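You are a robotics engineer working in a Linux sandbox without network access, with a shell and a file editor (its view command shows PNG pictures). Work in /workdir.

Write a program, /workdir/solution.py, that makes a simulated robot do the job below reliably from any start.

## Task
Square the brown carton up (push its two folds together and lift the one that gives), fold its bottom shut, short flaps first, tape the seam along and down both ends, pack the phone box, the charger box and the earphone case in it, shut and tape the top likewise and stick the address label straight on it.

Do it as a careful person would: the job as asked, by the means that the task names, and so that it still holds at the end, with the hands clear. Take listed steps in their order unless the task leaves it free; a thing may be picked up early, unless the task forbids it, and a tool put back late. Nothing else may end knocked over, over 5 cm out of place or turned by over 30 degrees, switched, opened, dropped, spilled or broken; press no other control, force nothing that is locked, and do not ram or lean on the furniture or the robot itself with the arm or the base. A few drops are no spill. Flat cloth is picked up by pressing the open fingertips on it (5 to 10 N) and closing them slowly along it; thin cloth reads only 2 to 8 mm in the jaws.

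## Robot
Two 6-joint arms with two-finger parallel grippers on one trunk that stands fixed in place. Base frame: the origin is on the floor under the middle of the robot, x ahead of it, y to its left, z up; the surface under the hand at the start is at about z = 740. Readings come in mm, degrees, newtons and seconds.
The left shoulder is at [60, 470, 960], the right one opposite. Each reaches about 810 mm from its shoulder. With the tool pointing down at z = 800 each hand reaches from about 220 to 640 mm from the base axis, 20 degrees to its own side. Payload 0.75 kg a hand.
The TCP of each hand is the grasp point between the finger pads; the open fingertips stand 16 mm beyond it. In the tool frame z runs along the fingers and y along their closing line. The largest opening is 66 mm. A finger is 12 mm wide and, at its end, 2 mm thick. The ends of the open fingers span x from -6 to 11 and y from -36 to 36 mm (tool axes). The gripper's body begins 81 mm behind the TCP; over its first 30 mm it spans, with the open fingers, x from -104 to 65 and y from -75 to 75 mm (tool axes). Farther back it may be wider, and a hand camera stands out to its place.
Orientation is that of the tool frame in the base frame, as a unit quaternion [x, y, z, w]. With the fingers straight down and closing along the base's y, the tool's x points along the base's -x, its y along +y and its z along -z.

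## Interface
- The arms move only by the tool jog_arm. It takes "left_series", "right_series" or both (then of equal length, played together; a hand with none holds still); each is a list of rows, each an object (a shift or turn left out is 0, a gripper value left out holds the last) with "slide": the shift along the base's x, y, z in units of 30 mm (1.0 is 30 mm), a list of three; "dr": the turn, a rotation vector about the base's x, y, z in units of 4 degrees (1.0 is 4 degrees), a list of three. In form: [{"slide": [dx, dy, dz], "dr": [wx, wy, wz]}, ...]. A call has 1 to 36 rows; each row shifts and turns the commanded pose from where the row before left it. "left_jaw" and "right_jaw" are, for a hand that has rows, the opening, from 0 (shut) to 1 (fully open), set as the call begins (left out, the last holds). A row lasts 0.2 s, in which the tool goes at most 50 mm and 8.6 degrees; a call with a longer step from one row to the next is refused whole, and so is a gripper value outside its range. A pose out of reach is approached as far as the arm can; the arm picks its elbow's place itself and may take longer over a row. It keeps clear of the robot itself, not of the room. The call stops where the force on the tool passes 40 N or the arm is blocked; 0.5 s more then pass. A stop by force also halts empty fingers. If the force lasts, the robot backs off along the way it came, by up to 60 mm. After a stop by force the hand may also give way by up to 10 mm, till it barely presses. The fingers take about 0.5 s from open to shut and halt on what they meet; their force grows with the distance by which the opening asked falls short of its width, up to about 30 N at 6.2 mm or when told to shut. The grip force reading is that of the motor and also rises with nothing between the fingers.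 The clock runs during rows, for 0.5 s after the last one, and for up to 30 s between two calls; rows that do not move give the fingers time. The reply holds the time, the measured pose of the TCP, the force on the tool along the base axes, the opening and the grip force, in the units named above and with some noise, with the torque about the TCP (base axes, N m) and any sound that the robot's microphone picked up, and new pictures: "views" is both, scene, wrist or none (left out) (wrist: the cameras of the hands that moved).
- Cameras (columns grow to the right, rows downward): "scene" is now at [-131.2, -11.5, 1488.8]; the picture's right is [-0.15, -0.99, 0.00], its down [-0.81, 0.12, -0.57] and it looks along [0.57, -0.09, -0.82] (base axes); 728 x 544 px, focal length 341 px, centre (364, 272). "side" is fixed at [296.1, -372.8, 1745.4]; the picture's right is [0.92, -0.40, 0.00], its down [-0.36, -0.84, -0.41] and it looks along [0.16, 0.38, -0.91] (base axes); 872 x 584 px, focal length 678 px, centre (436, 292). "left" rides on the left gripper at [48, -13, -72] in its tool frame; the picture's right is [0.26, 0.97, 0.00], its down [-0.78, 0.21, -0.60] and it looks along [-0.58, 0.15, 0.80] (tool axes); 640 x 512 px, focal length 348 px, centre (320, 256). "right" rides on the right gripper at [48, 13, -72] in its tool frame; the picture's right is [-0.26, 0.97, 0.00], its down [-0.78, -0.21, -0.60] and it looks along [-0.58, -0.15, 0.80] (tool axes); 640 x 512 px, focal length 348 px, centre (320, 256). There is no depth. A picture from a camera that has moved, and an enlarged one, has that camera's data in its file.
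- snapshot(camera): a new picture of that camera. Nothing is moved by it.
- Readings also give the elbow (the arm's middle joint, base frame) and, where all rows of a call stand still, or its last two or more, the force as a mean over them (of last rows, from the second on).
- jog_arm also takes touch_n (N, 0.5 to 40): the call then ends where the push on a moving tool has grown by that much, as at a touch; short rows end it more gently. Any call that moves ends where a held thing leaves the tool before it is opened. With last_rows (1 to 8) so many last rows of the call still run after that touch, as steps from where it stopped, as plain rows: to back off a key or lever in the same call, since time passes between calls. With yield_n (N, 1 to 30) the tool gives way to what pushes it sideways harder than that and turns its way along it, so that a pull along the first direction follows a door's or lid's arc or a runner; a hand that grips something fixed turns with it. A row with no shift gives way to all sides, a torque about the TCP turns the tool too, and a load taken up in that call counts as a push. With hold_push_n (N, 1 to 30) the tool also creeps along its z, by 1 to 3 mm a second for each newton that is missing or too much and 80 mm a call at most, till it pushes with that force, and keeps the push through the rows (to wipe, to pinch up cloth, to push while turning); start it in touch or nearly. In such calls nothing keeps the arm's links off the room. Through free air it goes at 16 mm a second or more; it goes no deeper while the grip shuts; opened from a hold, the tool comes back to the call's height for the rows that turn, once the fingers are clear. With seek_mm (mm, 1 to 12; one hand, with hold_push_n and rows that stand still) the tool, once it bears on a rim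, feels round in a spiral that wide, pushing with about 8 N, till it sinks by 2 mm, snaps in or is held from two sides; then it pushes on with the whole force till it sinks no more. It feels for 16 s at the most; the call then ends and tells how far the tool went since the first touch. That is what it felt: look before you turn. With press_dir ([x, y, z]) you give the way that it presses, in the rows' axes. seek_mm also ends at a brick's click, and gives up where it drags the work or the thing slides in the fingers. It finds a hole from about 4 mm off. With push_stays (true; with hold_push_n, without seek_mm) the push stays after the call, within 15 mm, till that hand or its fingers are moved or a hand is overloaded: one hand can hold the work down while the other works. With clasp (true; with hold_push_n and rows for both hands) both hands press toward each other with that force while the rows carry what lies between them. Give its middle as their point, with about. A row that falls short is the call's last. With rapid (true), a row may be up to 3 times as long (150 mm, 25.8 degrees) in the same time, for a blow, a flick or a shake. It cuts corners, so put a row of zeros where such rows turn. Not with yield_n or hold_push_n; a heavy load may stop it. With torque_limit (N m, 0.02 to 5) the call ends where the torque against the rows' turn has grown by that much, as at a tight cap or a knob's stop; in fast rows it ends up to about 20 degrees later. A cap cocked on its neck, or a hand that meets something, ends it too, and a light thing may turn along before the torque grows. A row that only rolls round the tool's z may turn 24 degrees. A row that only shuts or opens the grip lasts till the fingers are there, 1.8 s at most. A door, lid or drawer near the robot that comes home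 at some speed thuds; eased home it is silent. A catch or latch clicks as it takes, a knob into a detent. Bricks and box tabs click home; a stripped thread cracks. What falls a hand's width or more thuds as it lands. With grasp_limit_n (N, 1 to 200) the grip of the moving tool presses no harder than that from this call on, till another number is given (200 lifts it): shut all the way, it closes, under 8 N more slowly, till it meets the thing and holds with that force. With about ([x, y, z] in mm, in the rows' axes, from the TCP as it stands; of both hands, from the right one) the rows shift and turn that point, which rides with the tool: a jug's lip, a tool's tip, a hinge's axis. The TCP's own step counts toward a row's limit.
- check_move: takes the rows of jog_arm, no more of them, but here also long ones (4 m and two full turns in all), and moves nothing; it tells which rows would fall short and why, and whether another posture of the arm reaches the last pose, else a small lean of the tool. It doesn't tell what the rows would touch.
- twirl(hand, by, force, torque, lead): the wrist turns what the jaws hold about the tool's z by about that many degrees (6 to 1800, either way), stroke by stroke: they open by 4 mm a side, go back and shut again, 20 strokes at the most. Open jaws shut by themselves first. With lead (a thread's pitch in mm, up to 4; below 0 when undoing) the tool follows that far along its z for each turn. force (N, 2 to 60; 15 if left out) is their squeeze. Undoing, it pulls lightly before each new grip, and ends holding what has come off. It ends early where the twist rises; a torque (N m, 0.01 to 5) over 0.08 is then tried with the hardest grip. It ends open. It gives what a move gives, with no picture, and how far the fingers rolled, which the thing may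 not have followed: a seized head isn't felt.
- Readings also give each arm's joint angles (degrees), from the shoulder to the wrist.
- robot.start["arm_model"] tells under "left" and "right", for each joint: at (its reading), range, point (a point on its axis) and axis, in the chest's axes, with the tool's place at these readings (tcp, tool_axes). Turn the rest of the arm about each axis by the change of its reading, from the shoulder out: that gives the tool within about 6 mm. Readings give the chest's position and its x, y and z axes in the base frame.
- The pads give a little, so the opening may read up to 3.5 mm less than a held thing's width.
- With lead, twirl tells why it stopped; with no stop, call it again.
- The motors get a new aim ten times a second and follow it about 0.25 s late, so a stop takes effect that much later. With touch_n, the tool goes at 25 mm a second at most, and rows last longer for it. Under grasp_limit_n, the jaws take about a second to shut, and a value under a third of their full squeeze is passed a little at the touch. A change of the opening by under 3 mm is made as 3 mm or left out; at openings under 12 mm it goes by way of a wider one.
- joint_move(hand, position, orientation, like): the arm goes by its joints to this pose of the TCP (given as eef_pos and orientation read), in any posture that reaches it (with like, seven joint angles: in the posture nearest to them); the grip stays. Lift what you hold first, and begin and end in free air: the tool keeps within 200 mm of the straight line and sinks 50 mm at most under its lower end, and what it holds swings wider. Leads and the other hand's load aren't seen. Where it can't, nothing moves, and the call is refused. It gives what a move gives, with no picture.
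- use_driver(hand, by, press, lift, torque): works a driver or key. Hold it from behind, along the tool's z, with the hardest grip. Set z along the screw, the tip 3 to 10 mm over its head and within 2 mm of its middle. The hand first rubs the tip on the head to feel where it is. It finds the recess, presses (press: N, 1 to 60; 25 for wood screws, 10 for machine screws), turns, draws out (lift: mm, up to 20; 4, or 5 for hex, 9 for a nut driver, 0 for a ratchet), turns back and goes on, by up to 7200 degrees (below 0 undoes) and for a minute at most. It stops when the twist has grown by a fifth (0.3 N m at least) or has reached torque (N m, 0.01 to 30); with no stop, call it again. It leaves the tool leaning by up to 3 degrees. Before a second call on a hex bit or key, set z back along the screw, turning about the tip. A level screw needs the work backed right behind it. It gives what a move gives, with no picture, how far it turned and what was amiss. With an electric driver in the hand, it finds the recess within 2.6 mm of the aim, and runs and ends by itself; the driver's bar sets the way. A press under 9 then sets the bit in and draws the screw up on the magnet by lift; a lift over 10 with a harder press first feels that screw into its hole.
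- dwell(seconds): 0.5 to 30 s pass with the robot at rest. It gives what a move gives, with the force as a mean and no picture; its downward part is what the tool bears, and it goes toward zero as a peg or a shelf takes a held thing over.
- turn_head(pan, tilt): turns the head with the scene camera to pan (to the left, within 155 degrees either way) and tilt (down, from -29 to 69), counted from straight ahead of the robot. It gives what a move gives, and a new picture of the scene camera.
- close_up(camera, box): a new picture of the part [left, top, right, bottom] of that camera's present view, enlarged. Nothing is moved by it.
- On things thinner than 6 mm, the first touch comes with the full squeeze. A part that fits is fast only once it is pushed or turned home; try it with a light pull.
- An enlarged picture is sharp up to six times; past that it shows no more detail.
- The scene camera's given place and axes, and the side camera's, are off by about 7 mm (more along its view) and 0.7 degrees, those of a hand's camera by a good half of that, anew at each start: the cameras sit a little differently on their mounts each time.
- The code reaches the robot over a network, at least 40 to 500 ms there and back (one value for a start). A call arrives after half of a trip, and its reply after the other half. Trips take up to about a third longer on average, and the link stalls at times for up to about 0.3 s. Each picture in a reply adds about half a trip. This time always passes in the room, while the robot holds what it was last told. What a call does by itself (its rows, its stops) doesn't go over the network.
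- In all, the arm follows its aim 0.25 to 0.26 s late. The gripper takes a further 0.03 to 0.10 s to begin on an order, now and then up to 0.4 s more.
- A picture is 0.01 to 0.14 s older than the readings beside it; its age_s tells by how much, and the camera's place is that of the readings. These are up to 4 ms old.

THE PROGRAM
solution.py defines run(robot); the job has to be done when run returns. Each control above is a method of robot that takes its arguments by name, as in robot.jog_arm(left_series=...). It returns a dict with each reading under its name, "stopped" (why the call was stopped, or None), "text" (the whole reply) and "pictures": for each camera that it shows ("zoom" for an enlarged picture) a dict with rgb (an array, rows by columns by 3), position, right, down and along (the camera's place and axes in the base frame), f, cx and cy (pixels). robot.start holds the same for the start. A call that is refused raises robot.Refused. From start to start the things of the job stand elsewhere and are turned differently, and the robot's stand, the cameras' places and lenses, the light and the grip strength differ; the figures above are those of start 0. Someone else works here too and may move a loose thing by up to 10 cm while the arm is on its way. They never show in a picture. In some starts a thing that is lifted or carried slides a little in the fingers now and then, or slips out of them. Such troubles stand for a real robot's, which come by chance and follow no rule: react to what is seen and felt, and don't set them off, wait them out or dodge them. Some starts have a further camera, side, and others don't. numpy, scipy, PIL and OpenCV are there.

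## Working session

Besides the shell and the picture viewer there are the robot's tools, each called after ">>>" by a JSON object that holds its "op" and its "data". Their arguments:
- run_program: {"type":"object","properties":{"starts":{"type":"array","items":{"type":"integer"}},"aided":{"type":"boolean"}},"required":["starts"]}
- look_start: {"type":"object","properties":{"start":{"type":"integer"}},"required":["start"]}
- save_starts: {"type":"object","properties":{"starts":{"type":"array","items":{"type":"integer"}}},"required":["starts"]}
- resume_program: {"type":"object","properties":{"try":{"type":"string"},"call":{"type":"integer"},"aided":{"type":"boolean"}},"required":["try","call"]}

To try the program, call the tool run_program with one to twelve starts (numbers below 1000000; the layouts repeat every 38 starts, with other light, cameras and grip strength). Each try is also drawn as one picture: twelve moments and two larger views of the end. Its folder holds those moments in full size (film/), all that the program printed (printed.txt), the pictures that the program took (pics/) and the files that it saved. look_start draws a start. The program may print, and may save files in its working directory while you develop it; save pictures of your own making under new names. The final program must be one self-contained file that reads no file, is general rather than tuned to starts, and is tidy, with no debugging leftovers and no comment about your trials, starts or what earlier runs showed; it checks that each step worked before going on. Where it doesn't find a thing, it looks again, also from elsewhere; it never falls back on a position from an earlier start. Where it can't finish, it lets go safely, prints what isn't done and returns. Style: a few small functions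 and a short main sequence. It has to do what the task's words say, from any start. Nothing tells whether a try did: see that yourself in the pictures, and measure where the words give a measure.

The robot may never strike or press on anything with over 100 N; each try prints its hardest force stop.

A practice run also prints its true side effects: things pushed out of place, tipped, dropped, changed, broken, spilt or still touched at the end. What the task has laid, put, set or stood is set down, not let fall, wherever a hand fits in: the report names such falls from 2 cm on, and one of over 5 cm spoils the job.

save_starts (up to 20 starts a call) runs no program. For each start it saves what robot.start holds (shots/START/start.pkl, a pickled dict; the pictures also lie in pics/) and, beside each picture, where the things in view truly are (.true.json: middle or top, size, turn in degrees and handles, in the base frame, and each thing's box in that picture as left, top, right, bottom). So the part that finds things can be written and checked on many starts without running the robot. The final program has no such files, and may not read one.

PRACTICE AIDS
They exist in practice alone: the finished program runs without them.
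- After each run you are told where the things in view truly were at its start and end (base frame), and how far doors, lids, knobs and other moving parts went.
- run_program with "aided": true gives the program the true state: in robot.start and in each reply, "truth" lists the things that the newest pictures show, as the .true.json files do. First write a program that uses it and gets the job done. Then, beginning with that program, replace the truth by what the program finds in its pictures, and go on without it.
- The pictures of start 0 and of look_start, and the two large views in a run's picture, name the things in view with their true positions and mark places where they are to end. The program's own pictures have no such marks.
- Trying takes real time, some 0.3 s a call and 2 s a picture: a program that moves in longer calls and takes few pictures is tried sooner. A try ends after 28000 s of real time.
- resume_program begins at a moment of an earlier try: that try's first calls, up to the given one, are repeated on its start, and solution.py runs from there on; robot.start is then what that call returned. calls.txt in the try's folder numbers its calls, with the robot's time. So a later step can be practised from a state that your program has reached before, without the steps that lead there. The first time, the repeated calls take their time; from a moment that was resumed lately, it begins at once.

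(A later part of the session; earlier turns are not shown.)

```bash
cd /workdir && cat src/square.py src/goods.py
```

```text
# ---------------------------------------------------------------- squaring up

SEAM = level(137)                                                  # how the seam runs while the carton is worked on


def work_spot(scene):
    """Where the carton stands, within reach of both hands, while its bottom is shut."""
    return vec(max(372, scene.edge + 68), -106, TABLE)


def packing_spot(scene):
    x = work_spot(scene)[0]
    return vec(x, -SHOULDER[1] - math.sqrt(638 ** 2 - (x - SHOULDER[0]) ** 2), TABLE)


def flat_goal(scene):
    """Where the flat carton is squared up: on the table, and with room for a hand between it and the tape gun."""
    return vec(max(375, scene.edge + 70), max(-190, (scene.gun.p + scene.gun.R @ GUN_HANDLE)[1] + 340), TABLE)


def ramp(x, *points):
    """Piecewise linear in x, through points given as x, y, x, y, ..."""
    return float(np.interp(x, points[::2], points[1::2]))


def in_step(moments):
    """A list of {arm: pose} as {arm: list of poses}."""
    return {arm: [moment[arm] for moment in moments] for arm in moments[0]}


def drag_paths(arm, stops):
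    """The paths of a hand's fingertips on those points of the flat carton that it reaches at all stops."""
    paths = []
    for length, width in product(np.linspace(-160, 160, 9), np.linspace(-100, 100, 5)):
        points = [centre + along * length + cross(along, Z) * width + 12 * Z for centre, along in stops]
        home = arm.homeward(points[0])
        options = ([Pose(p, leaning(home, lean, x=home)) for p in points] for lean in (12, 25, 34, 41, 47))
        paths += islice((path for path in options if all(pose.p[0] > 290 and arm.reaches(pose) for pose in path)), 1)
    return paths


def plan_drag(rig, flat, goal):
    """Paths for both hands that take the flat carton as far toward its goal as they can; else one for the right hand."""
    def merit(paths):
        points = np.array([[pose.p for pose in path] for path in paths])
        apart = points[0] - points[-1]
        return min(norm(apart[0]), 300) - norm(points[:, 0].mean(0) - flat.centre) - 1000 * (apart[:, 1].min() < 170)

    swing = wrap(90 - yaw_of(flat.along))
    for arms, part in product((rig.arms, [rig.right]), (1, 0.7, 0.5, 0.3)):
        stops = [(flat.centre + (goal - flat.centre) * s, turn(Z, swing * s) @ flat.along) for s in np.linspace(0, part, 6)]
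        best = max(product(*(drag_paths(arm, stops) for arm in arms)), key=merit, default=None)
        if best and (len(arms) == 1 or merit(best) > 0):
            return dict(zip(arms, best))
    raise Trouble('the flat carton is out of reach')


def drag_flat(rig, paths):
    """Slides the flat carton along under the fingertips."""
    rig.swing({arm: arm.raised(path[0], 100) for arm, path in paths.items()}, jaws={arm: 0 for arm in paths})
    rig.move({arm: shifted(path[0], 12 * Z) for arm, path in paths.items()})
    rig.move({arm: shifted(path[0], ZERO, -5 * Z) for arm, path in paths.items()}, speed=8)
    rig.move({arm: [shifted(b, ZERO, 1.6 * (b.p - a.p) / max(norm(b.p - a.p), 4) - 5 * Z) for a, b in zip(path, path[1:])]
              for arm, path in paths.items()}, speed=12)
    rig.move({arm: [path[-1], arm.raised(path[-1], 100)] for arm, path in paths.items()})


def at_folds(rig, corner, along, angle=0.0, tilt=0.0, force=0.0, out=0.0, up=0.0):
    """Both hands at the folds of the tube that is open by angle and stands on its lower corner, tilted."""
    left = corner + LONG * (along * cos(tilt) + Z * sin(tilt))
    right = corner + SHORT * (Z * sin(angle - tilt) - along * cos(angle - tilt))
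    push = force * unit(left - right)
    lean_left, lean_right = ramp(left[2] - TABLE, 5, 29, 45, 48), ramp(angle, 7, 28, 40, 40)
    return {rig.left: Pose(left + along * out + Z * up, leaning(along, lean_left, x=cross(Z, along)), -push * min(1, tilt / 4)),
            rig.right: Pose(right - along * (out + 5) + Z * (up + 3), leaning(-along, lean_right, x=-along), push)}


def squeeze_open(rig, centre, along, hover=0.5):
    """Pushes the folds together, lifting the right one, until the tube is bent well past square."""
    left, right = rig.arms
    corner = centre - along * (LONG - SHORT) / 2
    rig.swing(at_folds(rig, corner, along, out=13, up=90), jaws={left: 0, right: 30})
    rig.reach(at_folds(rig, corner, along, out=13, up=40))
    rig.move(at_folds(rig, corner, along, out=13, up=9), speed=15)
    rig.feel({left: -Z, right: -Z})
    start = Pose(right.pose.p + hover * Z, right.target.R)
    rig.move({right: [start, shifted(start, along * ((left.pose.p - start.p) @ along - LONG - SHORT + 8))]}, speed=6)
    rig.move({right: Pose(right.pose.p, start.R, 10 * along)}, speed=4)
    errors = {arm: arm.pose.p - pose.p for arm, pose in at_folds(rig, corner, along).items()}
    closed = norm(left.pose.p - right.pose.p)

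    def hands(*state, **offsets):
        return {arm: shifted(pose, errors[arm], pose.force) for arm, pose in at_folds(rig, corner, along, *state, **offsets).items()}

    for angle, force in ((3, 13), (7, 14), (7, 26), (15, 15)):
        rig.move({right: hands(angle, 0, force)[right]}, speed=5)
    rig.move(in_step([hands(a, ramp(a, 15, 0, 125, 35), ramp(a, 30, 11, 60, 5)) for a in (22, 30, 50, 70, 90, 110, 128)]), speed=8)
    rig.wait(30)
    rig.move(in_step([hands(120, 22, 2), hands(108, 11), hands(92, 4), hands(85, 2, out=5)]), speed=8)
    rig.move(hands(90, out=40, up=40), speed=12)
    rig.move({arm: shifted(arm.target, vec(0, 50 * arm.side, 150)) for arm in rig.arms})


def stand_on_top_flaps(rig, base, along, spot):
    """Takes the lying tube, whose lower wall has its middle at base, by its upper bottom flap and stands it bottom up."""
    hand, away = rig.right, cross(along, Z)
    pinch = base - away * (WALL / 2 + FLAP - 34) + Z * (SHORT + 1.5 * CARD)
    height = WALL + 2 * FLAP - 34

    def pitched(degrees):
        return frame(away * cos(degrees) - Z * sin(degrees), x=-along)

    R = pitched(28)
    before = Pose(pinch - 75 * R[:, 2], R)
    rig.swing({hand: shifted(before, 60 * Z)}, jaws={hand: 66})
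    rig.reach({hand: before})
    rig.move({hand: Pose(pinch - 8 * Z, R)}, speed=15)
    rig.move({hand: Pose(pinch + 8 * Z, R)}, jaws={hand: 0}, speed=4, rest=2)
    hanging = vec(392, -110, TABLE + height + 30)
    rig.move({hand: [Pose(pinch + (hanging - pinch) * s + Z * 50 * sin(180 * s), pitched(28 + 62 * s))
                     for s in np.linspace(0.1, 1, 10)]}, speed=15)
    start, swing = hanging - away * SHORT / 2, wrap(yaw_of(-SEAM) - yaw_of(along))
    path = [Pose(start + (at_height(spot, start[2]) - start) * s + turn(Z, swing * s) @ away * (SHORT + CARD) / 2,
                 turn(Z, swing * s) @ pitched(90)) for s in np.linspace(0.1, 1, 10)]
    rig.reach({hand: path})
    rig.move({hand: shifted(path[-1], -32 * Z, -Z)}, speed=6)
    rig.grip(hand, 40)
    rig.move({hand: shifted(path[-1], 60 * Z)}, speed=15)
    return Box(at_height(spot, TABLE + FLAP + WALL), SEAM)


def line_flat_up(rig):
    """Brings the flat carton to where it is squared up."""
    goal = flat_goal(rig.scene)
    for _ in range(7):
        flat = rig.scene.carton
        if norm(flat.centre - goal) < 14 and abs(wrap(yaw_of(flat.along) - 90)) < 5:
            return
        drag_flat(rig, plan_drag(rig, flat, goal))
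        find_flat(rig)
    raise Trouble('the flat carton does not slide')


def square_up(rig):
    for _ in range(4):
        line_flat_up(rig)
        flat = rig.scene.carton
        squeeze_open(rig, flat.centre, flat.along)
        base, along, opening = find_tube(rig, flat)
        if opening > 75:
            break
        find_flat(rig)
    else:
        raise Trouble('the carton does not open')
    box = stand_on_top_flaps(rig, base, along, work_spot(rig.scene))
    rig.scene.note_box(box)
    find_box(rig, box, 60, 25)
# ---------------------------------------------------------------- goods

FLOOR, OVER_FLAPS = TABLE + 7, TABLE + 220
# Where each good goes in the carton: how far along the seam, how far beyond it, and at what height it comes to rest.
STOWAGE = {'phone box': (-26, 34, FLOOR), 'charger box': (-18, -37, FLOOR), 'earphone case': (-5, 30, FLOOR + 34)}
# A hand with its fingers either side of a good, tipped by lean toward the good's length and by slant about it.
Grip = namedtuple('Grip', 'arm good lean slant', defaults=(0,))


def gap(thing, others):
    """The least room on the table between a thing, which may be at many places, and others."""
    rooms = []
    for other in others:
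        axes = np.array([way for along in (thing.along, other.along) for way in (along, cross(Z, along))])
        extents = np.abs(axes @ axes.T) @ vec(*thing.size[:2], *other.size[:2]) / 2
        rooms.append((np.abs((thing.centre - other.centre) @ axes.T) - extents).max(-1))
    return np.min(rooms, axis=0)


def aspects(good):
    """A good as it lies for a hand that comes from either end, or from either side if the jaws span its length."""
    length, width, height = good.size
    turned = Thing(good.centre, cross(Z, good.along), (width, length, height))
    return [aspect._replace(along=aspect.along * way) for aspect in [good, turned][:1 + (length < 60)] for way in (1, -1)]


def pose_for(grip):
    good, lean = grip.good, grip.lean
    height = max(6 + lean / 8 + abs(grip.slant) / 2, good.size[2] - 18)
    return Pose(at_height(good.centre, TABLE + height), turn(good.along, grip.slant) @ leaning(good.along, lean, x=good.along))


def usable(grip, others):
    low = pose_for(grip)
    poses, opening = (low, shifted(low, 50 * Z)), min(66, grip.good.size[1] + 16)
    return all(map(grip.arm.reaches, poses)) and all(grip.arm.clearance(pose, others, opening) > 3 for pose in poses)


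def grips_on(rig, good, others, leans=(20, 28, 10, 38, 45), slants=(0, 10, -10, 16, -16)):
    """The ways to grip a good where it lies, the handiest first."""
    options = (Grip(arm, aspect, lean, slant) for slant in slants if good.size[1] < 55 or not slant
               for lean in leans for aspect in aspects(good) for arm in rig.arms if aspect.along @ arm.homeward(good.centre) > -0.4)
    return (grip for grip in options if usable(grip, others))


def as_seen(grip, good):
    """The same grip on a good that lies a little otherwise."""
    return grip._replace(good=max(aspects(good), key=lambda aspect: aspect.along @ grip.good.along))


def take(rig, name, grip):
    """Picks a good up and gives the grip it is held with; None, with the good found anew, if it was not where it had been."""
    arm, width = grip.arm, grip.good.size[1]
    rig.retire(rig.arms[arm is rig.left])
    rig.swing({arm: arm.raised(shifted(pose_for(grip), 45 * grip.good.along), 100)}, jaws={arm: width + 18})
    for height in (50, 25):
        if not confirm(rig, arm, name, *rig.scene.goods[name][:2]):
            break
        grip = as_seen(grip, rig.scene.goods[name])
        rig.reach({arm: shifted(pose_for(grip), height * Z)}, speed=15)
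    else:
        pose = pose_for(grip)
        rig.move({arm: shifted(pose, 7 * Z)}, speed=6)
        if arm.lag()[2] > -7:
            rig.move({arm: pose}, speed=6)
            rig.grip(arm, 0, grasp_limit_n=18)
            if abs(arm.width + 1.5 - width) < 6:
                del rig.scene.goods[name]
                rig.move({arm: shifted(pose, 50 * Z)}, speed=15)
                return grip
            rig.grip(arm, 66, grasp_limit_n=200)
    rig.move({arm: arm.raised(arm.target, 70)})
    find(rig, name, grip.good.centre)
    return None


def put_down(rig, name, grip):
    arm, pose = grip.arm, pose_for(grip)
    rig.move({arm: arm.raised(arm.target, 50)})
    rig.swing({arm: arm.raised(pose, 100)})
    rig.reach({arm: shifted(pose, 25 * Z)})
    rig.move({arm: shifted(pose, -2 * Z)}, speed=8)
    rig.grip(arm, grip.good.size[1] + 14, grasp_limit_n=200)
    rig.move({arm: [shifted(pose, 50 * Z), arm.raised(pose, 120)]})
    find(rig, name, grip.good.centre)


def stow(rig, grip, box, name):
    """Lowers the held good into the carton, with the hand slanted so that it fits between the flaps."""
    arm, source, width = grip.arm, pose_for(grip), grip.good.size[1]
    t, (along, aside, floor) = box.along, STOWAGE[name]

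    def pose(part, height):
        slant = -0.43 * aside * part
        p = at_height(box.top, height + source.p[2] - TABLE + width / 2 * abs(sin(slant)))
        return Pose(p + t * ramp(part, 0.3, -15, 1, along) + cross(t, Z) * aside * part, turn(t, slant) @ leaning(t, 28, x=t))

    inside = [pose(0.3, box.top[2] + 20), pose(0.5, box.top[2] - 16), pose(1, max(floor + 10, FLOOR + 46)), pose(1, floor - 2)]
    above = arm.raised(inside[0], OVER_FLAPS - inside[0].p[2])
    rig.move({arm: arm.raised(source, OVER_FLAPS - source.p[2])})
    rig.swing({arm: above})
    rig.reach({arm: inside[0]}, speed=15); psee(rig,'0',name,box,arm)
    rig.move({arm: inside[1:]}, speed=8); psee(rig,'in',name,box,arm)
    rig.grip(arm, width + 8, grasp_limit_n=200)
    rig.move({arm: inside[-2::-1] + [above]}, speed=12); psee(rig,'out',name,box,arm)


def with_spread_flaps(centre, along):
    return Thing(at_height(centre, TABLE), along, (LONG + 10, SHORT + 80, WALL + FLAP + 4))


def zones_in_use(scene):
    """Where the carton and the hands will be before the goods are packed."""
    flat, goal = scene.carton, flat_goal(scene)
    sweep = [Thing(flat.centre + (goal - flat.centre) * s, turn(Z, wrap(90 - yaw_of(flat.along)) * s) @ flat.along, flat.size)
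             for s in np.linspace(0.2, 1, 5)]
    return sweep + [Thing(goal, Y, (400, 260)), Thing(goal + 215 * Y, Y, (90, 50)), Thing(work_spot(scene) + 15 * SEAM, SEAM, (290, 190))]


class Clearing:
    """Plans how to shift the goods out of the carton's way, to places from which they can be packed."""

    def __init__(self, rig, scene):
        self.rig, self.scene = rig, scene
        self.in_use, self.box = zones_in_use(scene), with_spread_flaps(packing_spot(scene), SEAM)
        self.spots = np.array([(x, y, TABLE) for x in scene.edge + np.arange(30, 350, 10) for y in np.arange(-400, scene.mat, 10)
                               if norm((x, -abs(y)) - SHOULDER[:2]) < 610])
        self.bounds = [Thing(vec(scene.edge - 500, 0, TABLE), X, (1000, 4000)), Thing(vec(0, scene.mat + 520, TABLE), X, (4000, 1000))]

    def packable(self, name, goods, leans=(28, 20, 38)):
        later = [goods[other] for other in list(STOWAGE)[list(STOWAGE).index(name) + 1:]]
        return any(grips_on(self.rig, goods[name], later + self.scene.feeder + [self.box], leans, (0,)))

    def untidiness(self, goods):
        return sum(2 if gap(good, self.in_use) < -2 else not self.packable(name, goods) for name, good in goods.items())

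    def shifts(self, name, goods):
        """Grips to take a good with and to put it down with: at the nearest free place, the foremost and the hindmost."""
        good, others = goods[name], [goods[other] for other in goods if other != name] + self.scene.feeder
        sources = list(islice(grips_on(self.rig, good, others + [self.scene.carton]), 8))
        places = []
        for along in (good.along, X, Y, level(45), level(135)):
            anywhere = Thing(self.spots, along, good.size)
            free = (gap(anywhere, self.in_use + self.bounds + [self.scene.carton]) > 7) & (gap(anywhere, others) > 15)
            places += [Thing(spot, along, good.size) for spot in self.spots[free]]
        for order in (lambda p: norm(p - good.centre), lambda p: p[0] - p[1] / 4, lambda p: -p[0] - p[1]):
            options = ((source, Grip(source.arm, aspect, source.lean), place)
                       for place in sorted(places if sources else [], key=lambda place: order(place.centre))
                       if self.packable(name, {**goods, name: place}, (28, 20))
                       for source in sources for aspect in aspects(place) if aspect.size == source.good.size)
            yield from islice((option for option in options if usable(option[1], others + [self.scene.carton])), 1)

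    def plan(self):
        """The fewest shifts, as (name, grip to take, grip to put down), that leave the goods as tidy as can be."""
        trials = [([], self.scene.goods)]
        best, least = [], math.inf
        for moves, goods in trials:
            untidiness = self.untidiness(goods)
            if untidiness < least:
                best, least = moves, untidiness
            if not least:
                break
            for name in [name for name in goods if all(name != move[0] for move in moves)]:
                trials += [(moves + [(name, source, goal)], {**goods, name: place}) for source, goal, place in self.shifts(name, goods)]
        return best


def clear_the_way(rig):
    for _ in range(8):
        moves = Clearing(rig, rig.scene).plan()
        if not moves:
            break
        name, source, goal = moves[0]
        if take(rig, name, source):
            put_down(rig, name, goal)
```

```bash
cd /workdir && cat src/flaps.py src/flip.py src/label.py
```

```text
# ---------------------------------------------------------------- flaps

SPREAD = -30    # how the long flaps stand while the carton is packed


def hinge_of(box, side):
    """The middle of the hinge of the flap on one side (degrees from the seam), and the way that its wall faces."""
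    square, skewed = turn(Z, side) @ box.along, turn(Z, side + box.skew) @ box.along
    if side % 180:
        return box.top + skewed * (SHORT + CARD) / 2, square
    return box.top + square * (LONG + CARD) / 2 - 4 * Z, skewed


def with_flaps(box, angle, *sides):
    return box._replace(flaps=tuple(angle if 90 * i in sides else flap for i, flap in enumerate(box.flaps)))


def moved_to(box, spot, part=1.0):
    """The carton this part of the way to a spot, and to having its seam run as it should."""
    return box._replace(top=box.top + at_height(spot - box.top, 0) * part,
                        along=turn(Z, wrap(yaw_of(SEAM) - yaw_of(box.along)) * part) @ box.along)


def pinching(box, side, angle, radius, shift, R):
    """A hand round a flap that is folded in by angle; it is shifted along the hinge, and lies as R at the upright flap."""
    hinge, outward = hinge_of(box, side)
    tilt = turn(cross(outward, Z), angle)
    return Pose(hinge + shift + tilt @ Z * radius, tilt @ R)


def on_flap(box, side, angle, radius, R, gap=0.0, moment=0.0):
    """Fingertips on the outside of a flap that is folded in by angle, bearing on it with this moment."""
    hinge, outward = hinge_of(box, side)
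    normal = Z * sin(angle) + outward * cos(angle)
    clear = CARD / 2 + 6 * abs(R[:, 0] @ normal) + gap
    return Pose(hinge + (Z * cos(angle) - outward * sin(angle)) * radius + normal * clear, R, -normal * moment / radius)


def flap_grip(rig, box, side, angle, radius=44):
    """A hand round the flap on one side, as {arm: pose}."""
    arm, way, shift, lean = (rig.left, 0, 72, 38) if side % 180 else (rig.right, 90 + box.skew, -33, 25)
    toward = turn(Z, way) @ box.along
    return {arm: pinching(box, side, angle, radius, toward * shift, leaning(toward, lean, x=toward))}


def bend_flap(rig, box, goal, side, bend):
    """Pinches a flap, draws the carton to its goal, bends the flap in and lets it spring back.

    A fresh crease is so stiff that a push would only skew or shift the carton.
    """
    start = box.flaps[side // 90]
    (arm, above), = flap_grip(rig, box, side, start, 115).items()
    rig.swing({arm: above}, jaws={arm: 60})
    rig.reach(flap_grip(rig, box, side, start), speed=15)
    rig.grip(arm, 0)
    rig.move(in_step([flap_grip(rig, goal, side, angle) for angle in np.linspace(start, bend, 5)]), speed=12, rest=3); flaps(rig,'bent',arm.width)
    rig.move(flap_grip(rig, goal, side, bend / 2), speed=15)
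    rig.grip(arm, 30)
    rig.move(in_step([flap_grip(rig, goal, side, bend / 2, 100), flap_grip(rig, goal, side, 15, 125)]))


def break_creases(rig, spot, *sides):
    """Bends these flaps in till they stay a little that way, and brings the carton to its spot."""
    for side in sides:
        for _ in range(3):
            box, bend = rig.scene.box, 50 if side % 180 else 58
            if box.flaps[side // 90] > 13:
                break
            bend_flap(rig, box, moved_to(box, spot), side, bend)
            find_box(rig, with_flaps(moved_to(box, spot), bend / 2, side))
        else:
            raise Trouble('a flap does not bend')


def on_short_flap(box, arm, angle, radius, twist=0.0, **bearing):
    R = leaning(box.along * arm.side, ramp(angle, 60, 19 + 5 * arm.side, 135, 14, 160, 4), x=turn(Z, twist) @ box.along)
    return on_flap(box._replace(skew=0), 90 - 90 * arm.side, angle, radius, R, **bearing)


def push_short_flaps(rig, box, depths):
    """Folds both short flaps in at once with open fingers, then creases them to these angles, so that they stay down."""
    def hands(angle, radius, **bearing):
        return {arm: on_short_flap(box, arm, min(angle, depth), radius, **bearing) for arm, depth in zip(rig.arms, depths)}

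    def creasing(angle, **bearing):
        return hands(angle, 32, twist=-28, **bearing)       # twisted, the hands fit between the long flaps

    rig.swing({arm: arm.raised(pose, 45) for arm, pose in hands(0, 55, gap=15).items()}, jaws={rig.left: 66, rig.right: 66})
    rig.reach(hands(0, 55, gap=15))
    rig.move(in_step([hands(angle, 55, moment=3.2 * (angle - 15)) for angle in (15, 40, 65, 90)]), speed=12, rest=2); flaps(rig,'level')
    rig.move(in_step([hands(65, 55), hands(40, 55, gap=6)]), speed=15)
    rig.reach(creasing(40, gap=6), jaws={rig.left: 0, rig.right: 0}, rest=2)
    rig.move(in_step([creasing(angle, moment=min(3.2 * (angle - 40), 200)) for angle in (65, 90, 115, 135, max(depths))]), speed=12); flaps(rig,'deep')
    rig.wait(25)
    rig.move(in_step([creasing(135), creasing(110), creasing(70), creasing(45, gap=30)]), speed=15)


def fold_short_flaps(rig, spot, rests):
    """A crease springs back to six tenths of its deepest bend; the short flaps must rest low, or the long ones jam on them."""
    depths = np.divide(rests, 0.6) + 8
    for _ in range(4):
        break_creases(rig, spot, 0, 180)
        push_short_flaps(rig, rig.scene.box, depths)
        short = np.subtract(rests, find_box(rig, with_flaps(rig.scene.box._replace(skew=0), 88, 0, 180)).flaps[::2])
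        if short.max() < 0:
            return
        depths = depths + np.clip(short / 0.6 + 4, -10, 10)
    if short.max() > 4:
        raise Trouble('the short flaps do not stay down')


def on_long_flap(box, arm, angle, rest=None, gap=0.0):
    """Shut fingers on the long flap of this hand, pushing against the spring of a crease that rests at rest."""
    toward = unit(cross(box.along, Z) + box.along) * arm.side
    moment = 0.0 if rest is None else min(10 * (angle - rest), 320)
    return on_flap(box, 180 + 90 * arm.side, angle, ramp(angle, 30, 52, 54, 63, 70, 63, 90, 54), leaning(toward, 55, x=toward), gap, moment)


def push_long_flaps(rig, box, arms, rest):
    """Folds in the long flaps of these hands, and leaves the hands pressing on them."""
    def hands(angle, **bearing):
        return {arm: on_long_flap(box, arm, angle, **bearing) for arm in arms}

    rig.swing(hands(rest - 25, gap=35), jaws={arm: 0 for arm in arms})
    rig.reach(hands(rest - 15, gap=10))
    for angles in np.array_split(np.arange(90, rest, -12)[::-1], 3): rig.move(in_step([hands(angle, rest=rest) for angle in angles]), speed=12); flaps(rig,angles[-1])


def across_seam(box):
    """The left hand's open fingers on both long flaps."""
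    return Pose(box.top + box.along * 75 + 6 * Z, leaning(box.along, 45, x=box.along))


def press_on(rig, pose, opening):
    """Takes the left hand off where it is, and holds the flaps down with it at this pose."""
    left = rig.left
    rig.move({left: [shifted(left.target, ZERO), shifted(left.target, 30 * Z)]}, speed=15)
    rig.swing({left: shifted(pose, 75 * Z)}, jaws={left: opening})
    rig.reach({left: shifted(pose, 60 * Z)})
    rig.move({left: [shifted(pose, ZERO, -4 * Z), shifted(pose, ZERO, -15 * Z)]}, speed=10)


def hold_shut(rig, box):
    """Lets the left hand take both long flaps over, which frees the right one."""
    left, right = rig.arms
    rig.scene.note_box(box._replace(flaps=SHUT))
    rig.wait(20)
    rig.move({left: [on_long_flap(box, left, angle, gap=gap) for angle, gap in ((70, 0), (50, 5), (55, 25))]}, speed=15)
    press_on(rig, across_seam(box), 66); flaps(rig,'across')
    rig.move({right: [on_long_flap(box, right, 90), on_long_flap(box, right, 70, gap=70)]})
    if min(find_box(rig, rig.scene.box).flaps[1::2]) < 76:
        raise Trouble('the long flaps do not shut')


def fold_bottom(rig):
    spot = work_spot(rig.scene)
    fold_short_flaps(rig, spot, (91, 91))
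    break_creases(rig, spot, 270, 90)
    push_long_flaps(rig, rig.scene.box, rig.arms, 25)
    hold_shut(rig, rig.scene.box)


def fold_top(rig):
    """The long flaps go in one by one: the goods leave the right short flap too high for them unless it is held down."""
    left, right = rig.arms
    fold_short_flaps(rig, packing_spot(rig.scene), (91, 73))
    box = rig.scene.box

    def holding(angle, gap=0.0):
        return {right: shifted(on_short_flap(box, right, angle, 45, gap=gap), cross(Z, box.along) * 30)}

    rig.swing(holding(70, gap=60))
    rig.reach(holding(70, gap=15))
    rig.move(holding(100), speed=10); flaps(rig,'held')
    bend_flap(rig, box, box, 270, 55)
    push_long_flaps(rig, box, [left], 25)
    rig.move({left: left.target._replace(force=-11 * Z)})
    rig.move(holding(70, gap=90))
    push_long_flaps(rig, box, [right], box.flaps[1])
    hold_shut(rig, box)


def spread_long_flaps(rig):
    """Draws the open carton to where it is packed and bends both long flaps out, to make room for a hand."""
    def pose(arm, where, angle=0, radius=44):
        toward = where.along * arm.side
        return pinching(where, 180 + 90 * arm.side, angle, radius, toward * 25, leaning(toward, 25, x=where.along))

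    box, spot = rig.scene.box, packing_spot(rig.scene)
    goal = moved_to(box, spot)
    for arm, where in ((rig.right, box), (rig.left, goal)):
        rig.swing({arm: pose(arm, where, 0, 115)}, jaws={arm: 60})
        rig.reach({arm: pose(arm, where)}, speed=15)
        rig.grip(arm, 0)
        rig.reach({arm: [pose(arm, moved_to(where, spot, part)) for part in np.linspace(0.1, 1, 10)]}, speed=12); flaps(rig,'drawn')
    rig.move({arm: [pose(arm, goal, angle) for angle in np.linspace(-10, -62, 5)] for arm in rig.arms}, speed=12, rest=10); flaps(rig,'bent')
    rig.move({arm: pose(arm, goal, SPREAD) for arm in rig.arms}, speed=15)
    rig.move({arm: arm.target for arm in rig.arms}, jaws={arm: 30 for arm in rig.arms}, rest=3)
    rig.move({arm: [pose(arm, goal, SPREAD, 100), pose(arm, goal, -15, 135)] for arm in rig.arms})
    if max(find_box(rig, with_flaps(goal, SPREAD, 90, 270)).flaps[1::2]) > -15:
        raise Trouble('the long flaps do not stay spread')
# ---------------------------------------------------------------- turning over

FORK = 44.0     # the opening with which a hand takes an upright edge of the carton


def turn_over(rig, box):
    """Takes the carton by two opposite upright edges, rolls it over their diagonal and sets it down at spot."""
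    far = cross(box.along, Z)
    corner, bisector = box.along * (LONG / 2 + CARD) + far * (SHORT / 2 + CARD), unit(box.along + far)
    start, end = box.top - 58 * Z, at_height(box.top, TABLE + 60)

    def hands(centre, part, force=0.0, out=0.0):
        R = turn(corner, -180 * part)
        pitch = ramp(part, 0, 28, 1, -35)
        return {arm: Pose(centre + R @ (corner - bisector * (FORK / 2 - out)) * arm.side,
                          R @ frame(-unit(corner) * arm.side * cos(pitch) - Z * sin(pitch), x=Z), -R @ unit(corner) * arm.side * force)
                for arm in rig.arms}

    high = [at_height(start + (end - start) * part, TABLE + 225) for part in np.linspace(0, 1, 13)]
    roll = in_step([hands(centre, part, 7) for centre, part in zip(high, np.linspace(0, 1, 13))])
    rig.swing(hands(start + 40 * Z, 0, out=60), jaws={arm: FORK for arm in rig.arms})
    rig.reach(hands(start, 0, out=15)); rig.show('near')
    rig.move(in_step([hands(start, 0), hands(start, 0, 7)]), speed=6, rest=2); fsee(rig,'clasp')
    rig.move(hands(high[0], 0, 7), speed=12); fsee(rig,'up')
    for k in range(4):
        rig.move(in_step([hands(centre, part, 7) for centre, part in list(zip(high, np.linspace(0, 1, 13)))[1+3*k:4+3*k]]), speed=12); fsee(rig,k)
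    rig.move(hands(end + 20 * Z, 1, 7), speed=12); fsee(rig,'low')
    rig.move(hands(end - 4 * Z, 1, 7), speed=6); fsee(rig,'down')
    rig.move(in_step([hands(end, 1), hands(end + 5 * Z, 1, out=45), hands(end + 120 * Z, 1, out=70)]), speed=12); fsee(rig,'free')
# ---------------------------------------------------------------- label

LABEL, BITE = (114.0, 76.0), 14.0       # the label's size, and how far onto it the fingertips go
# The left hand on the label's near end: which way up it is, and how far it is swung round in the label's plane.
Pinch = namedtuple('Pinch', 'roll swing')


def on_label(pinch, point, along, slope):
    """The fingertips at a point of the label, whose end they hold bent up by slope."""
    across = cross(Z, along)
    return Pose(point, turn(across, slope) @ turn(Z, pinch.swing) @ frame(along, x=across * pinch.roll))


def peeling(pinch, label, slope):
    """The left hand's poses before the label's free end, round it, and having drawn the label off."""
    at = on_label(pinch, label.centre + Z * label.size[2] - label.along * (LABEL[0] / 2 - BITE), label.along, slope)
    return shifted(at, -26 * label.along), at, shifted(at, -30 * label.along + 40 * Z), shifted(at, -35 * label.along + 120 * Z)


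def label_place(box):
    return box.top + Z * CARD / 2 + cross(Z, box.along) * 22


def laying(pinch, box, height=0.0, back=0.0):
    slope = math.degrees(math.asin(min(0.7, 0.42 / cos(pinch.swing))))
    return on_label(pinch, label_place(box) + box.along * (LABEL[0] / 2 - BITE + back) + Z * height, -box.along, slope)


def choose_pinch(rig, label, box):
    """The flattest way to take the label that keeps the hand off the carton and serves to lay it, too."""
    arm = rig.left

    def easy(pose):
        q = arm.posture(pose)
        return q is not None and q[2] > 48 and q[4] > 14 and np.abs(q[[3, 5]]).max() < 162

    options = [(Pinch(roll, swing), slope) for roll in (1, -1) for swing in range(-60, 31, 10) for slope in range(20, 61, 5)]
    for pinch, slope in sorted(options, key=lambda option: option[1] + 0.4 * abs(option[0].swing)):
        poses = peeling(pinch, label, slope)
        if (all(map(easy, poses + (laying(pinch, box), laying(pinch, box, 90, 40))))
                and min(arm.clearance(pose, rig.obstacles, 30) for pose in poses) > 12):
            return pinch, slope
    raise Trouble('the label is out of reach')


def take_label(rig, label, box):
    hand = rig.left
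    pinch, slope = choose_pinch(rig, label, box); print(pinch, slope)
    before, at, *off = peeling(pinch, label, slope)
    rig.swing({hand: shifted(before, 70 * Z)}, jaws={hand: 36})
    rig.reach({hand: before}); rig.call('snapshot',camera='left')
    rig.reach({hand: at}, speed=10); lsee(rig,'at',0); rig.call('snapshot',camera='left')
    rig.grip(hand, 0); lsee(rig,'shut',0); rig.call('snapshot',camera='left')
    rig.move({hand: off[0]}, speed=6); lsee(rig,'pull',0); rig.call('snapshot',camera='left')
    rig.move({hand: off[1]}, speed=10); lsee(rig,'off',0); rig.call('snapshot',camera='left')
    return pinch


def smoothing(box, along, aside=0.0, height=0.0, force=0.0):
    """The right hand's fingertips on the label."""
    return Pose(label_place(box) + box.along * along + cross(Z, box.along) * aside + Z * (height + 2),
                leaning(-box.along, 25, x=-box.along), -force * Z)


def stick_label(rig, pinch, box):
    left, right = rig.arms
    rig.swing({left: laying(pinch, box, 100)})
    rig.reach({left: laying(pinch, box, 75)}); lsee(rig,'over'); rig.call('snapshot',camera='left')
    rig.move({left: laying(pinch, box, 50, 10)}, speed=8); lsee(rig,'50',0)
    rig.move({left: laying(pinch, box, 30, 4)}, speed=8); lsee(rig,'30',0); rig.call('snapshot',camera='left')
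    rig.move({left: laying(pinch, box, 10, 1)}, speed=8); lsee(rig,'10'); rig.call('snapshot',camera='left')
    rig.swing({right: smoothing(box, -45, 0, 60)}, jaws={right: 30})
    rig.reach({right: smoothing(box, -45, 0, 20)})
    rig.move({right: [smoothing(box, -45, 0, 0, 2), smoothing(box, -45, 0, 0, 7)]}, speed=8); lsee(rig,'pressed',0)
    rig.move({right: smoothing(box, 5, 0, 0, 7)}, speed=8); lsee(rig,'wiped')
    rig.move({left: laying(pinch, box, 16, 1)}, jaws={left: 14}, rest=3); lsee(rig,'open',0); rig.call('snapshot',camera='left')
    rig.move({left: laying(pinch, box, 18, 45)}, speed=6); lsee(rig,'out'); rig.call('snapshot',camera='left')
    rig.move({left: laying(pinch, box, 100, 60)})
    rig.move({right: smoothing(box, 52, 0, 0, 7)}, speed=8); lsee(rig,'wiped',0)
    rig.move({right: [smoothing(box, 52), smoothing(box, 52, 0, 80)]})
    rig.retire(); lsee(rig,'done',0); rig.zoom(box.top,140); rig.zoom(box.top,140,'side')
```

```bash
cd /workdir && cat src/tape.py; cat x/m1.py x/m2.py x/m3.py; cat x/wrap.py; cat x/fake.py
```

```text
# ---------------------------------------------------------------- taping

GUN_WEIGHT, ROLLER, LEG = 5.0, 12.0, 52.0
GUN_GRIP = GUN_HANDLE + 47 * X
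END_WALL = LONG / 2 + CARD + ROLLER


def gun_grip(arm, gun):
    """The fingertips round the handle of the lying gun, at an angle that keeps the wrist off its limits.

    Lifted, the gun turns in the jaws till its handle's tail rests against the palm.
    """
    for roll, lean in product((0, 4, 8, 12), (30, 26, 22, 34)):
        R = turn(gun.R[:, 0], roll) @ frame(gun.R[:, 0] * sin(lean) - Z * cos(lean), y=-gun.R[:, 1])
        grip = Pose(gun.p + gun.R @ GUN_GRIP - 3 * Z + R @ FINGERTIPS.p, R)
        if arm.reaches(grip) and arm.reaches(shifted(grip, 70 * Z)):
            break
    return grip


def take_gun(rig):
    """Picks the tape gun up; gives how it lay, and the grip."""
    hand = rig.right
    for _ in range(4):
        gun = rig.scene.gun
        rig.swing({hand: hand.raised(shifted(gun_grip(hand, gun), 110 * X), 170)}, jaws={hand: 66})
        if confirm(rig, hand, 'tape gun', gun.p + gun.R @ GUN_HUB, gun.R[:, 0]):
            gun, grip = rig.scene.gun, gun_grip(hand, rig.scene.gun)
            rig.swing({hand: shifted(grip, 30 * Z - 80 * grip.R[:, 2])})
            rig.reach({hand: shifted(grip, -50 * grip.R[:, 2])})
            rig.reach({hand: grip}, speed=15)
            rig.grip(hand, 0); rig.show('gripped',hand)
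            if abs(hand.width - 21) < 6:
                hand.hold(gun, GUN_WEIGHT)
                rig.scene.gun = None
                rig.move({hand: shifted(hand.target, 70 * Z)}, speed=10)
                rig.move({hand: shifted(hand.target, 150 * Z)})
                return gun, grip
            let_go_of_gun(rig, grip)
        find(rig, 'tape gun', gun.p + gun.R @ GUN_HUB)
    raise Trouble('the tape gun cannot be picked up')


def let_go_of_gun(rig, grip):
    rig.grip(rig.right, 66)
    rig.move({rig.right: [shifted(grip, -70 * grip.R[:, 2]), shifted(grip, 80 * Z - 110 * grip.R[:, 2])]})


def return_gun(rig, gun, grip):
    hand = rig.right
    rig.swing({hand: shifted(gun, 230 * Z)})
    hand.work = FINGERTIPS
    rig.reach({hand: shifted(grip, 45 * Z)})
    rig.move({hand: grip}, speed=8)
    hand.load, rig.scene.gun = 0.0, gun
    rig.move({hand: grip}, rest=2)
    let_go_of_gun(rig, grip)


def slipped(gun, values):
    """The held gun's pose after it has turned about the place where it is gripped, and slid."""
    R = gun.R @ rotation(values[:3])
    return Pose(gun.p + gun.R @ (GUN_GRIP + values[3:]) - R @ GUN_GRIP, R)


def match_gun(views, gun):
    def model(values, eye):
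        p, R, _ = slipped(gun, values)
        return placed(gun_shape((eye - p) @ R), p, R)

    values = np.zeros(6)
    for index, options in ((1, steps(40, 1)), (2, steps(6, 1)), (3, steps(18, 3)), (1, steps(40, 1))):
        values = tune(views, model, values, index, options)
    return refine(views, model, values, vec(2, 5, 3, 6, 2, 4))


def sight_gun(rig):
    """Looks how the gun sits in the hand: it droops as it is lifted, and may slide."""
    hand = rig.right
    for _ in range(3):
        views = [look_at(rig, rig.head, hand.pose.p + hand.pose.R @ GUN_HUB, 200), look(rig, rig.left.camera)]
        match = match_gun(views, hand.pose)
        if match.score > SURE['held gun']:
            hand.hold(slipped(hand.pose, match.values), GUN_WEIGHT)
            return
    raise Trouble('the tape gun is not in the hand')


def beside_seam(box):
    """The left hand's shut fingers on the far long flap, clear of the gun."""
    far = cross(box.along, Z)
    toward = unit(far + 0.7 * box.along)
    return Pose(box.top + far * 52 + box.along * 20 + 6 * Z, leaning(toward, 45, x=toward))


class Stroke:
    """The roller's run over a carton: up one end wall, along the seam and down the other. Tape that is laid is heard to rip."""

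    def __init__(self, rig, box, press):
        self.rig, self.press = rig, press
        self.axes = np.c_[box.along, cross(Z, box.along), Z]
        self.origin = box.top + Z * CARD / 2
        self.aside, self.unbroken = 0.0, True

    def pose(self, along, up, tilt, ahead=0.0, down=0.0):
        """The roller this far along the seam and above the shut flaps, the handle tilted forward, pressing."""
        R = self.axes @ frame(Y, x=-Z * cos(tilt) - X * sin(tilt))
        return Pose(self.origin + self.axes @ vec(along, self.aside, up), R, self.axes @ vec(ahead, 0, -down))

    def place(self):
        """Where the roller is: along the seam, across it and above the flaps."""
        return (self.rig.right.pose.p - self.origin) @ self.axes

    def go(self, *stops):
        """Moves through some stops; tells what was heard."""
        self.rig.heard.clear()
        self.rig.move({self.rig.right: [self.pose(*stop) for stop in stops]}, speed=10); gsee(self.rig,np.round(stops[-1]),self.rig.scene.box)
        return self.rig.heard

    def roll(self, along):
        """Rolls on along the top; the roller runs where it points, so it is steered back to the seam."""
        self.aside = float(np.clip(self.aside - 0.7 * self.place()[1], -18, 18))
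        return self.go((along, ROLLER, ramp(along, -95, -25, -50, 0, 20, 15, 100, 42), 1, self.press))

    def lay(self, *places):
        for along in places:
            self.origin = self.origin + Z * 0.8 * (self.place()[2] - ROLLER)
            start, heard = self.place()[0], self.roll(along)
            self.unbroken &= 'snap' not in heard and ('rip' in heard or self.place()[0] < start + 20)

    def climb(self):
        """Lays the first leg, rolls over the edge and lays half of the seam."""
        press = 0.85 * self.press
        self.rig.reach({self.rig.right: [self.pose(-END_WALL - 27, -LEG, -40), self.pose(-END_WALL - 15, -LEG, -46)]})
        self.go((-END_WALL, -LEG, -46), (-END_WALL, -LEG, -46, press))
        self.origin = self.origin + self.axes[:, 0] * (self.place()[0] + END_WALL)
        self.unbroken &= 'rip' in self.go((-END_WALL, -25, -44, press), (-END_WALL, -8, -35, press))
        wall = self.place()[0]
        for up in range(-2, 26, 3):
            self.go((-END_WALL, up, -35, ramp(up, -2, press, 4, 5)))
            if self.place()[0] > wall + 9:
                break
        self.lay(*(along for along in (-95, -70, -45, -20, 5) if along > self.place()[0]))

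    def finish(self):
        """Rolls on till the roller drops over the far edge, lays the second leg and cuts the tape."""
        press = 0.85 * self.press
        self.lay(30, 55, 80, 95)
        for along in range(101, 170, 6):
            self.roll(along)
            if self.place()[2] < ROLLER - 7:
                break
        wall, self.aside = self.place()[0] + 2, 0.0
        self.go((wall + 3, 0, 50, 1, 1), (wall + 2, -12, 58))
        self.go((wall, -12, 58, -press))
        wall = self.place()[0]
        self.unbroken &= 'rip' in self.go((wall, -LEG, 58, -press))
        for tilt in range(48, 30, -4):
            if 'snap' in self.go((wall, -LEG, tilt, -press)):
                break
        self.go((wall + 10, -LEG, tilt), (wall + 30, -LEG, 42), (wall + 28, 0, 42), (wall + 12, 35, 28))


def tape_seam(rig):
    """Tapes the seam that the left hand holds shut, and lays the gun back."""
    (left, right), box = rig.arms, rig.scene.box
    gun, grip = take_gun(rig)
    for press in (9, 11, 12):
        stroke = Stroke(rig, box, press)
        rig.swing({right: stroke.pose(-150, 45, -20)})
        if press > 9:
            press_on(rig, across_seam(box), 66)
        sight_gun(rig)
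        rig.move({right: stroke.pose(-152, 30, -32)})
        sight_gun(rig)
        stroke.climb()
        press_on(rig, beside_seam(box), 0)
        stroke.finish()
        if stroke.unbroken:
            break
    rig.move({left: shifted(left.target, 80 * Z)})
    rig.retire(left)
    return_gun(rig, gun, grip)
    if not stroke.unbroken or min(find_box(rig, box).flaps[1::2]) < 80:
        raise Trouble('the tape does not stick')
def main(b): steps_of(b,calibrate,survey,clear_the_way,line_flat_up,clear_the_way,square_up,fold_bottom,tape_seam)
def main(b): steps_of(b,tape_seam)
def main(b):
    L,R=b.arms; box=b.scene.box; s=Stroke(b,box)
    b.move({R:[s.pose(50,70,10),s.pose(-200,50,-30)]}); b.swing({R:s.pose(-260,40,-30)}); b.move({L:shifted(L.target,80*Z)}); b.retire(L)
    b.zoom(box.top-20*Z,150); b.call('close_up',camera='side',box=[380,80,680,300])
np.set_printoptions(precision=1,suppress=True,linewidth=220)
class DevRig(Rig):
    def __init__(s,robot):
        s.T={}; s.n=0; s.log={}; s.rec=[]; s.dev={}; s.gauge=ZERO; s.last=None
        Rig.__init__(s,robot)
    def read(s,r):
        if 'left_width' in r: s.r={k:v for k,v in r.items() if k not in('pictures','truth')}
        for t in r.get('truth') or []: s.T[t['name'].replace('brown carton ','')]=t
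        for l in r['text'].split('\n'):
            if l.startswith('heard'): s.dev.setdefault('news',[]).append(l[7:])
            if l.startswith('heard') and 'rip' not in l or 'out of reach' in l: print('TEXT',s.n,l[:200])
        if r.get('stopped'): print('STOP',s.n,r['stopped'][:110])
        return Rig.read(s,r)
    def snap(s):
        f=io.BytesIO(); Pk(f).dump({a:v for a,v in s.__dict__.items() if a not in('robot','log','rec','last')}); s.log[s.n]=f.getvalue()
    def call(s,c,**k):
        if c!='jog_arm': s.snap()
        s.n+=1; r=Rig.call(s,c,**k)
        s.rec.append((s.n,[(a.goal,a.joints,a.aim,a.force,a.way,a.leads) for a in s.arms]))
        return r
    def play(s,*a,**k):
        s.snap(); Rig.play(s,*a,**k)
    def F(s,a): return vec(*s.r[a.name+'_wrist_force'])
    def show(s,tag='',*arms):
        if 'DRY' not in globals(): pr(' ',s.n,tag,*[x for a in arms or s.arms for x in(a.name[0],a.pose.p,'lag',a.lag(),s.F(a),a.width)])
    def zoom(s,P,h): 
        if 'DRY' not in globals(): look_at(s,s.head,P,h)
class Pk(pickle.Pickler):
    def persistent_id(s,o): return o.shape if isinstance(o,np.ndarray) and o.ndim==3 and o.size>1e5 else None
class Unp(pickle.Unpickler):
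    def persistent_load(s,shape): return np.broadcast_to(np.uint8(0),shape)
    def find_class(s,m,n): return globals()[n] if m.split('.')[0] not in('numpy','builtins','collections','copyreg') else super().find_class(m,n)
def run(robot):
    import types
    sys.modules.setdefault(Arm.__module__,types.ModuleType(Arm.__module__))
    for k,v in list(globals().items()):
        if isinstance(v,type) and v.__module__==Arm.__module__: setattr(sys.modules[Arm.__module__],k,v)
    b=DevRig(robot); DEV[:]=[b]
    if STATE: b.__dict__.update(Unp(io.BytesIO(base64.b64decode(STATE))).load())
    try: main(b)
    except Exception as e:
        if 'DRY' in globals(): raise
        print('FAIL',b.n,repr(e),' < '.join(f'{f.name}:{f.lineno}' for f in traceback.extract_tb(e.__traceback__)[:0:-1] if f.name not in('<lambda>','play','call','steps_of'))); b.show('end')
    if 'DRY' not in globals(): b.snap(); pickle.dump(b.log,open('state.pkl','wb')); pickle.dump(b.rec,open('rec.pkl','wb'))
W={}
def stub(f): G[f.__name__[1:]]=f
@stub
def _calibrate(b): pass
@stub
def _survey(b): b.retire(); b.scene=W['scene']
@stub
def _find(b,k,near=None):
    if k in W: b.scene.note(k,(*W[k].centre[:2],yaw_of(W[k].along)+90*(W[k].size[0]<W[k].size[1])))
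@stub
def _confirm(*a): return True
@hook
def _put_down(old,b,k,grip): W[k]=grip.good; old(b,k,grip)
@hook
def _drag_paths(old,arm,stops): W['flat']=stops[-1]; return old(arm,stops)
@stub
def _find_flat(b):
    if 'flat' in W: b.scene.carton=Thing(*W['flat'],(370,248,12))
    return b.scene.carton
@stub
def _find_tube(b,flat): return flat.centre+flat.along*75,flat.along,92
@stub
def _find_box(b,box,*a,**k): b.scene.note_box(box); return box
@stub
def _sight_gun(b):
    if W.get('work') is not b.right.work: b.right.hold(slipped(b.right.pose,vec(0,float(os.environ.get('DROOP',14)),0,0,0,0)),5); W['work']=b.right.work
@hook
def _Stroke(old,*a):
    s=old(*a); go=s.go
    s.place=lambda: (lambda p:p+X*20*(-2<p[2]<10 and p[0]<0)-Z*10*(p[0]>118))((s.rig.right.pose.p-s.origin)@s.axes)
    s.go=lambda *st:(go(*st),['rip'])[1]
    return s
```

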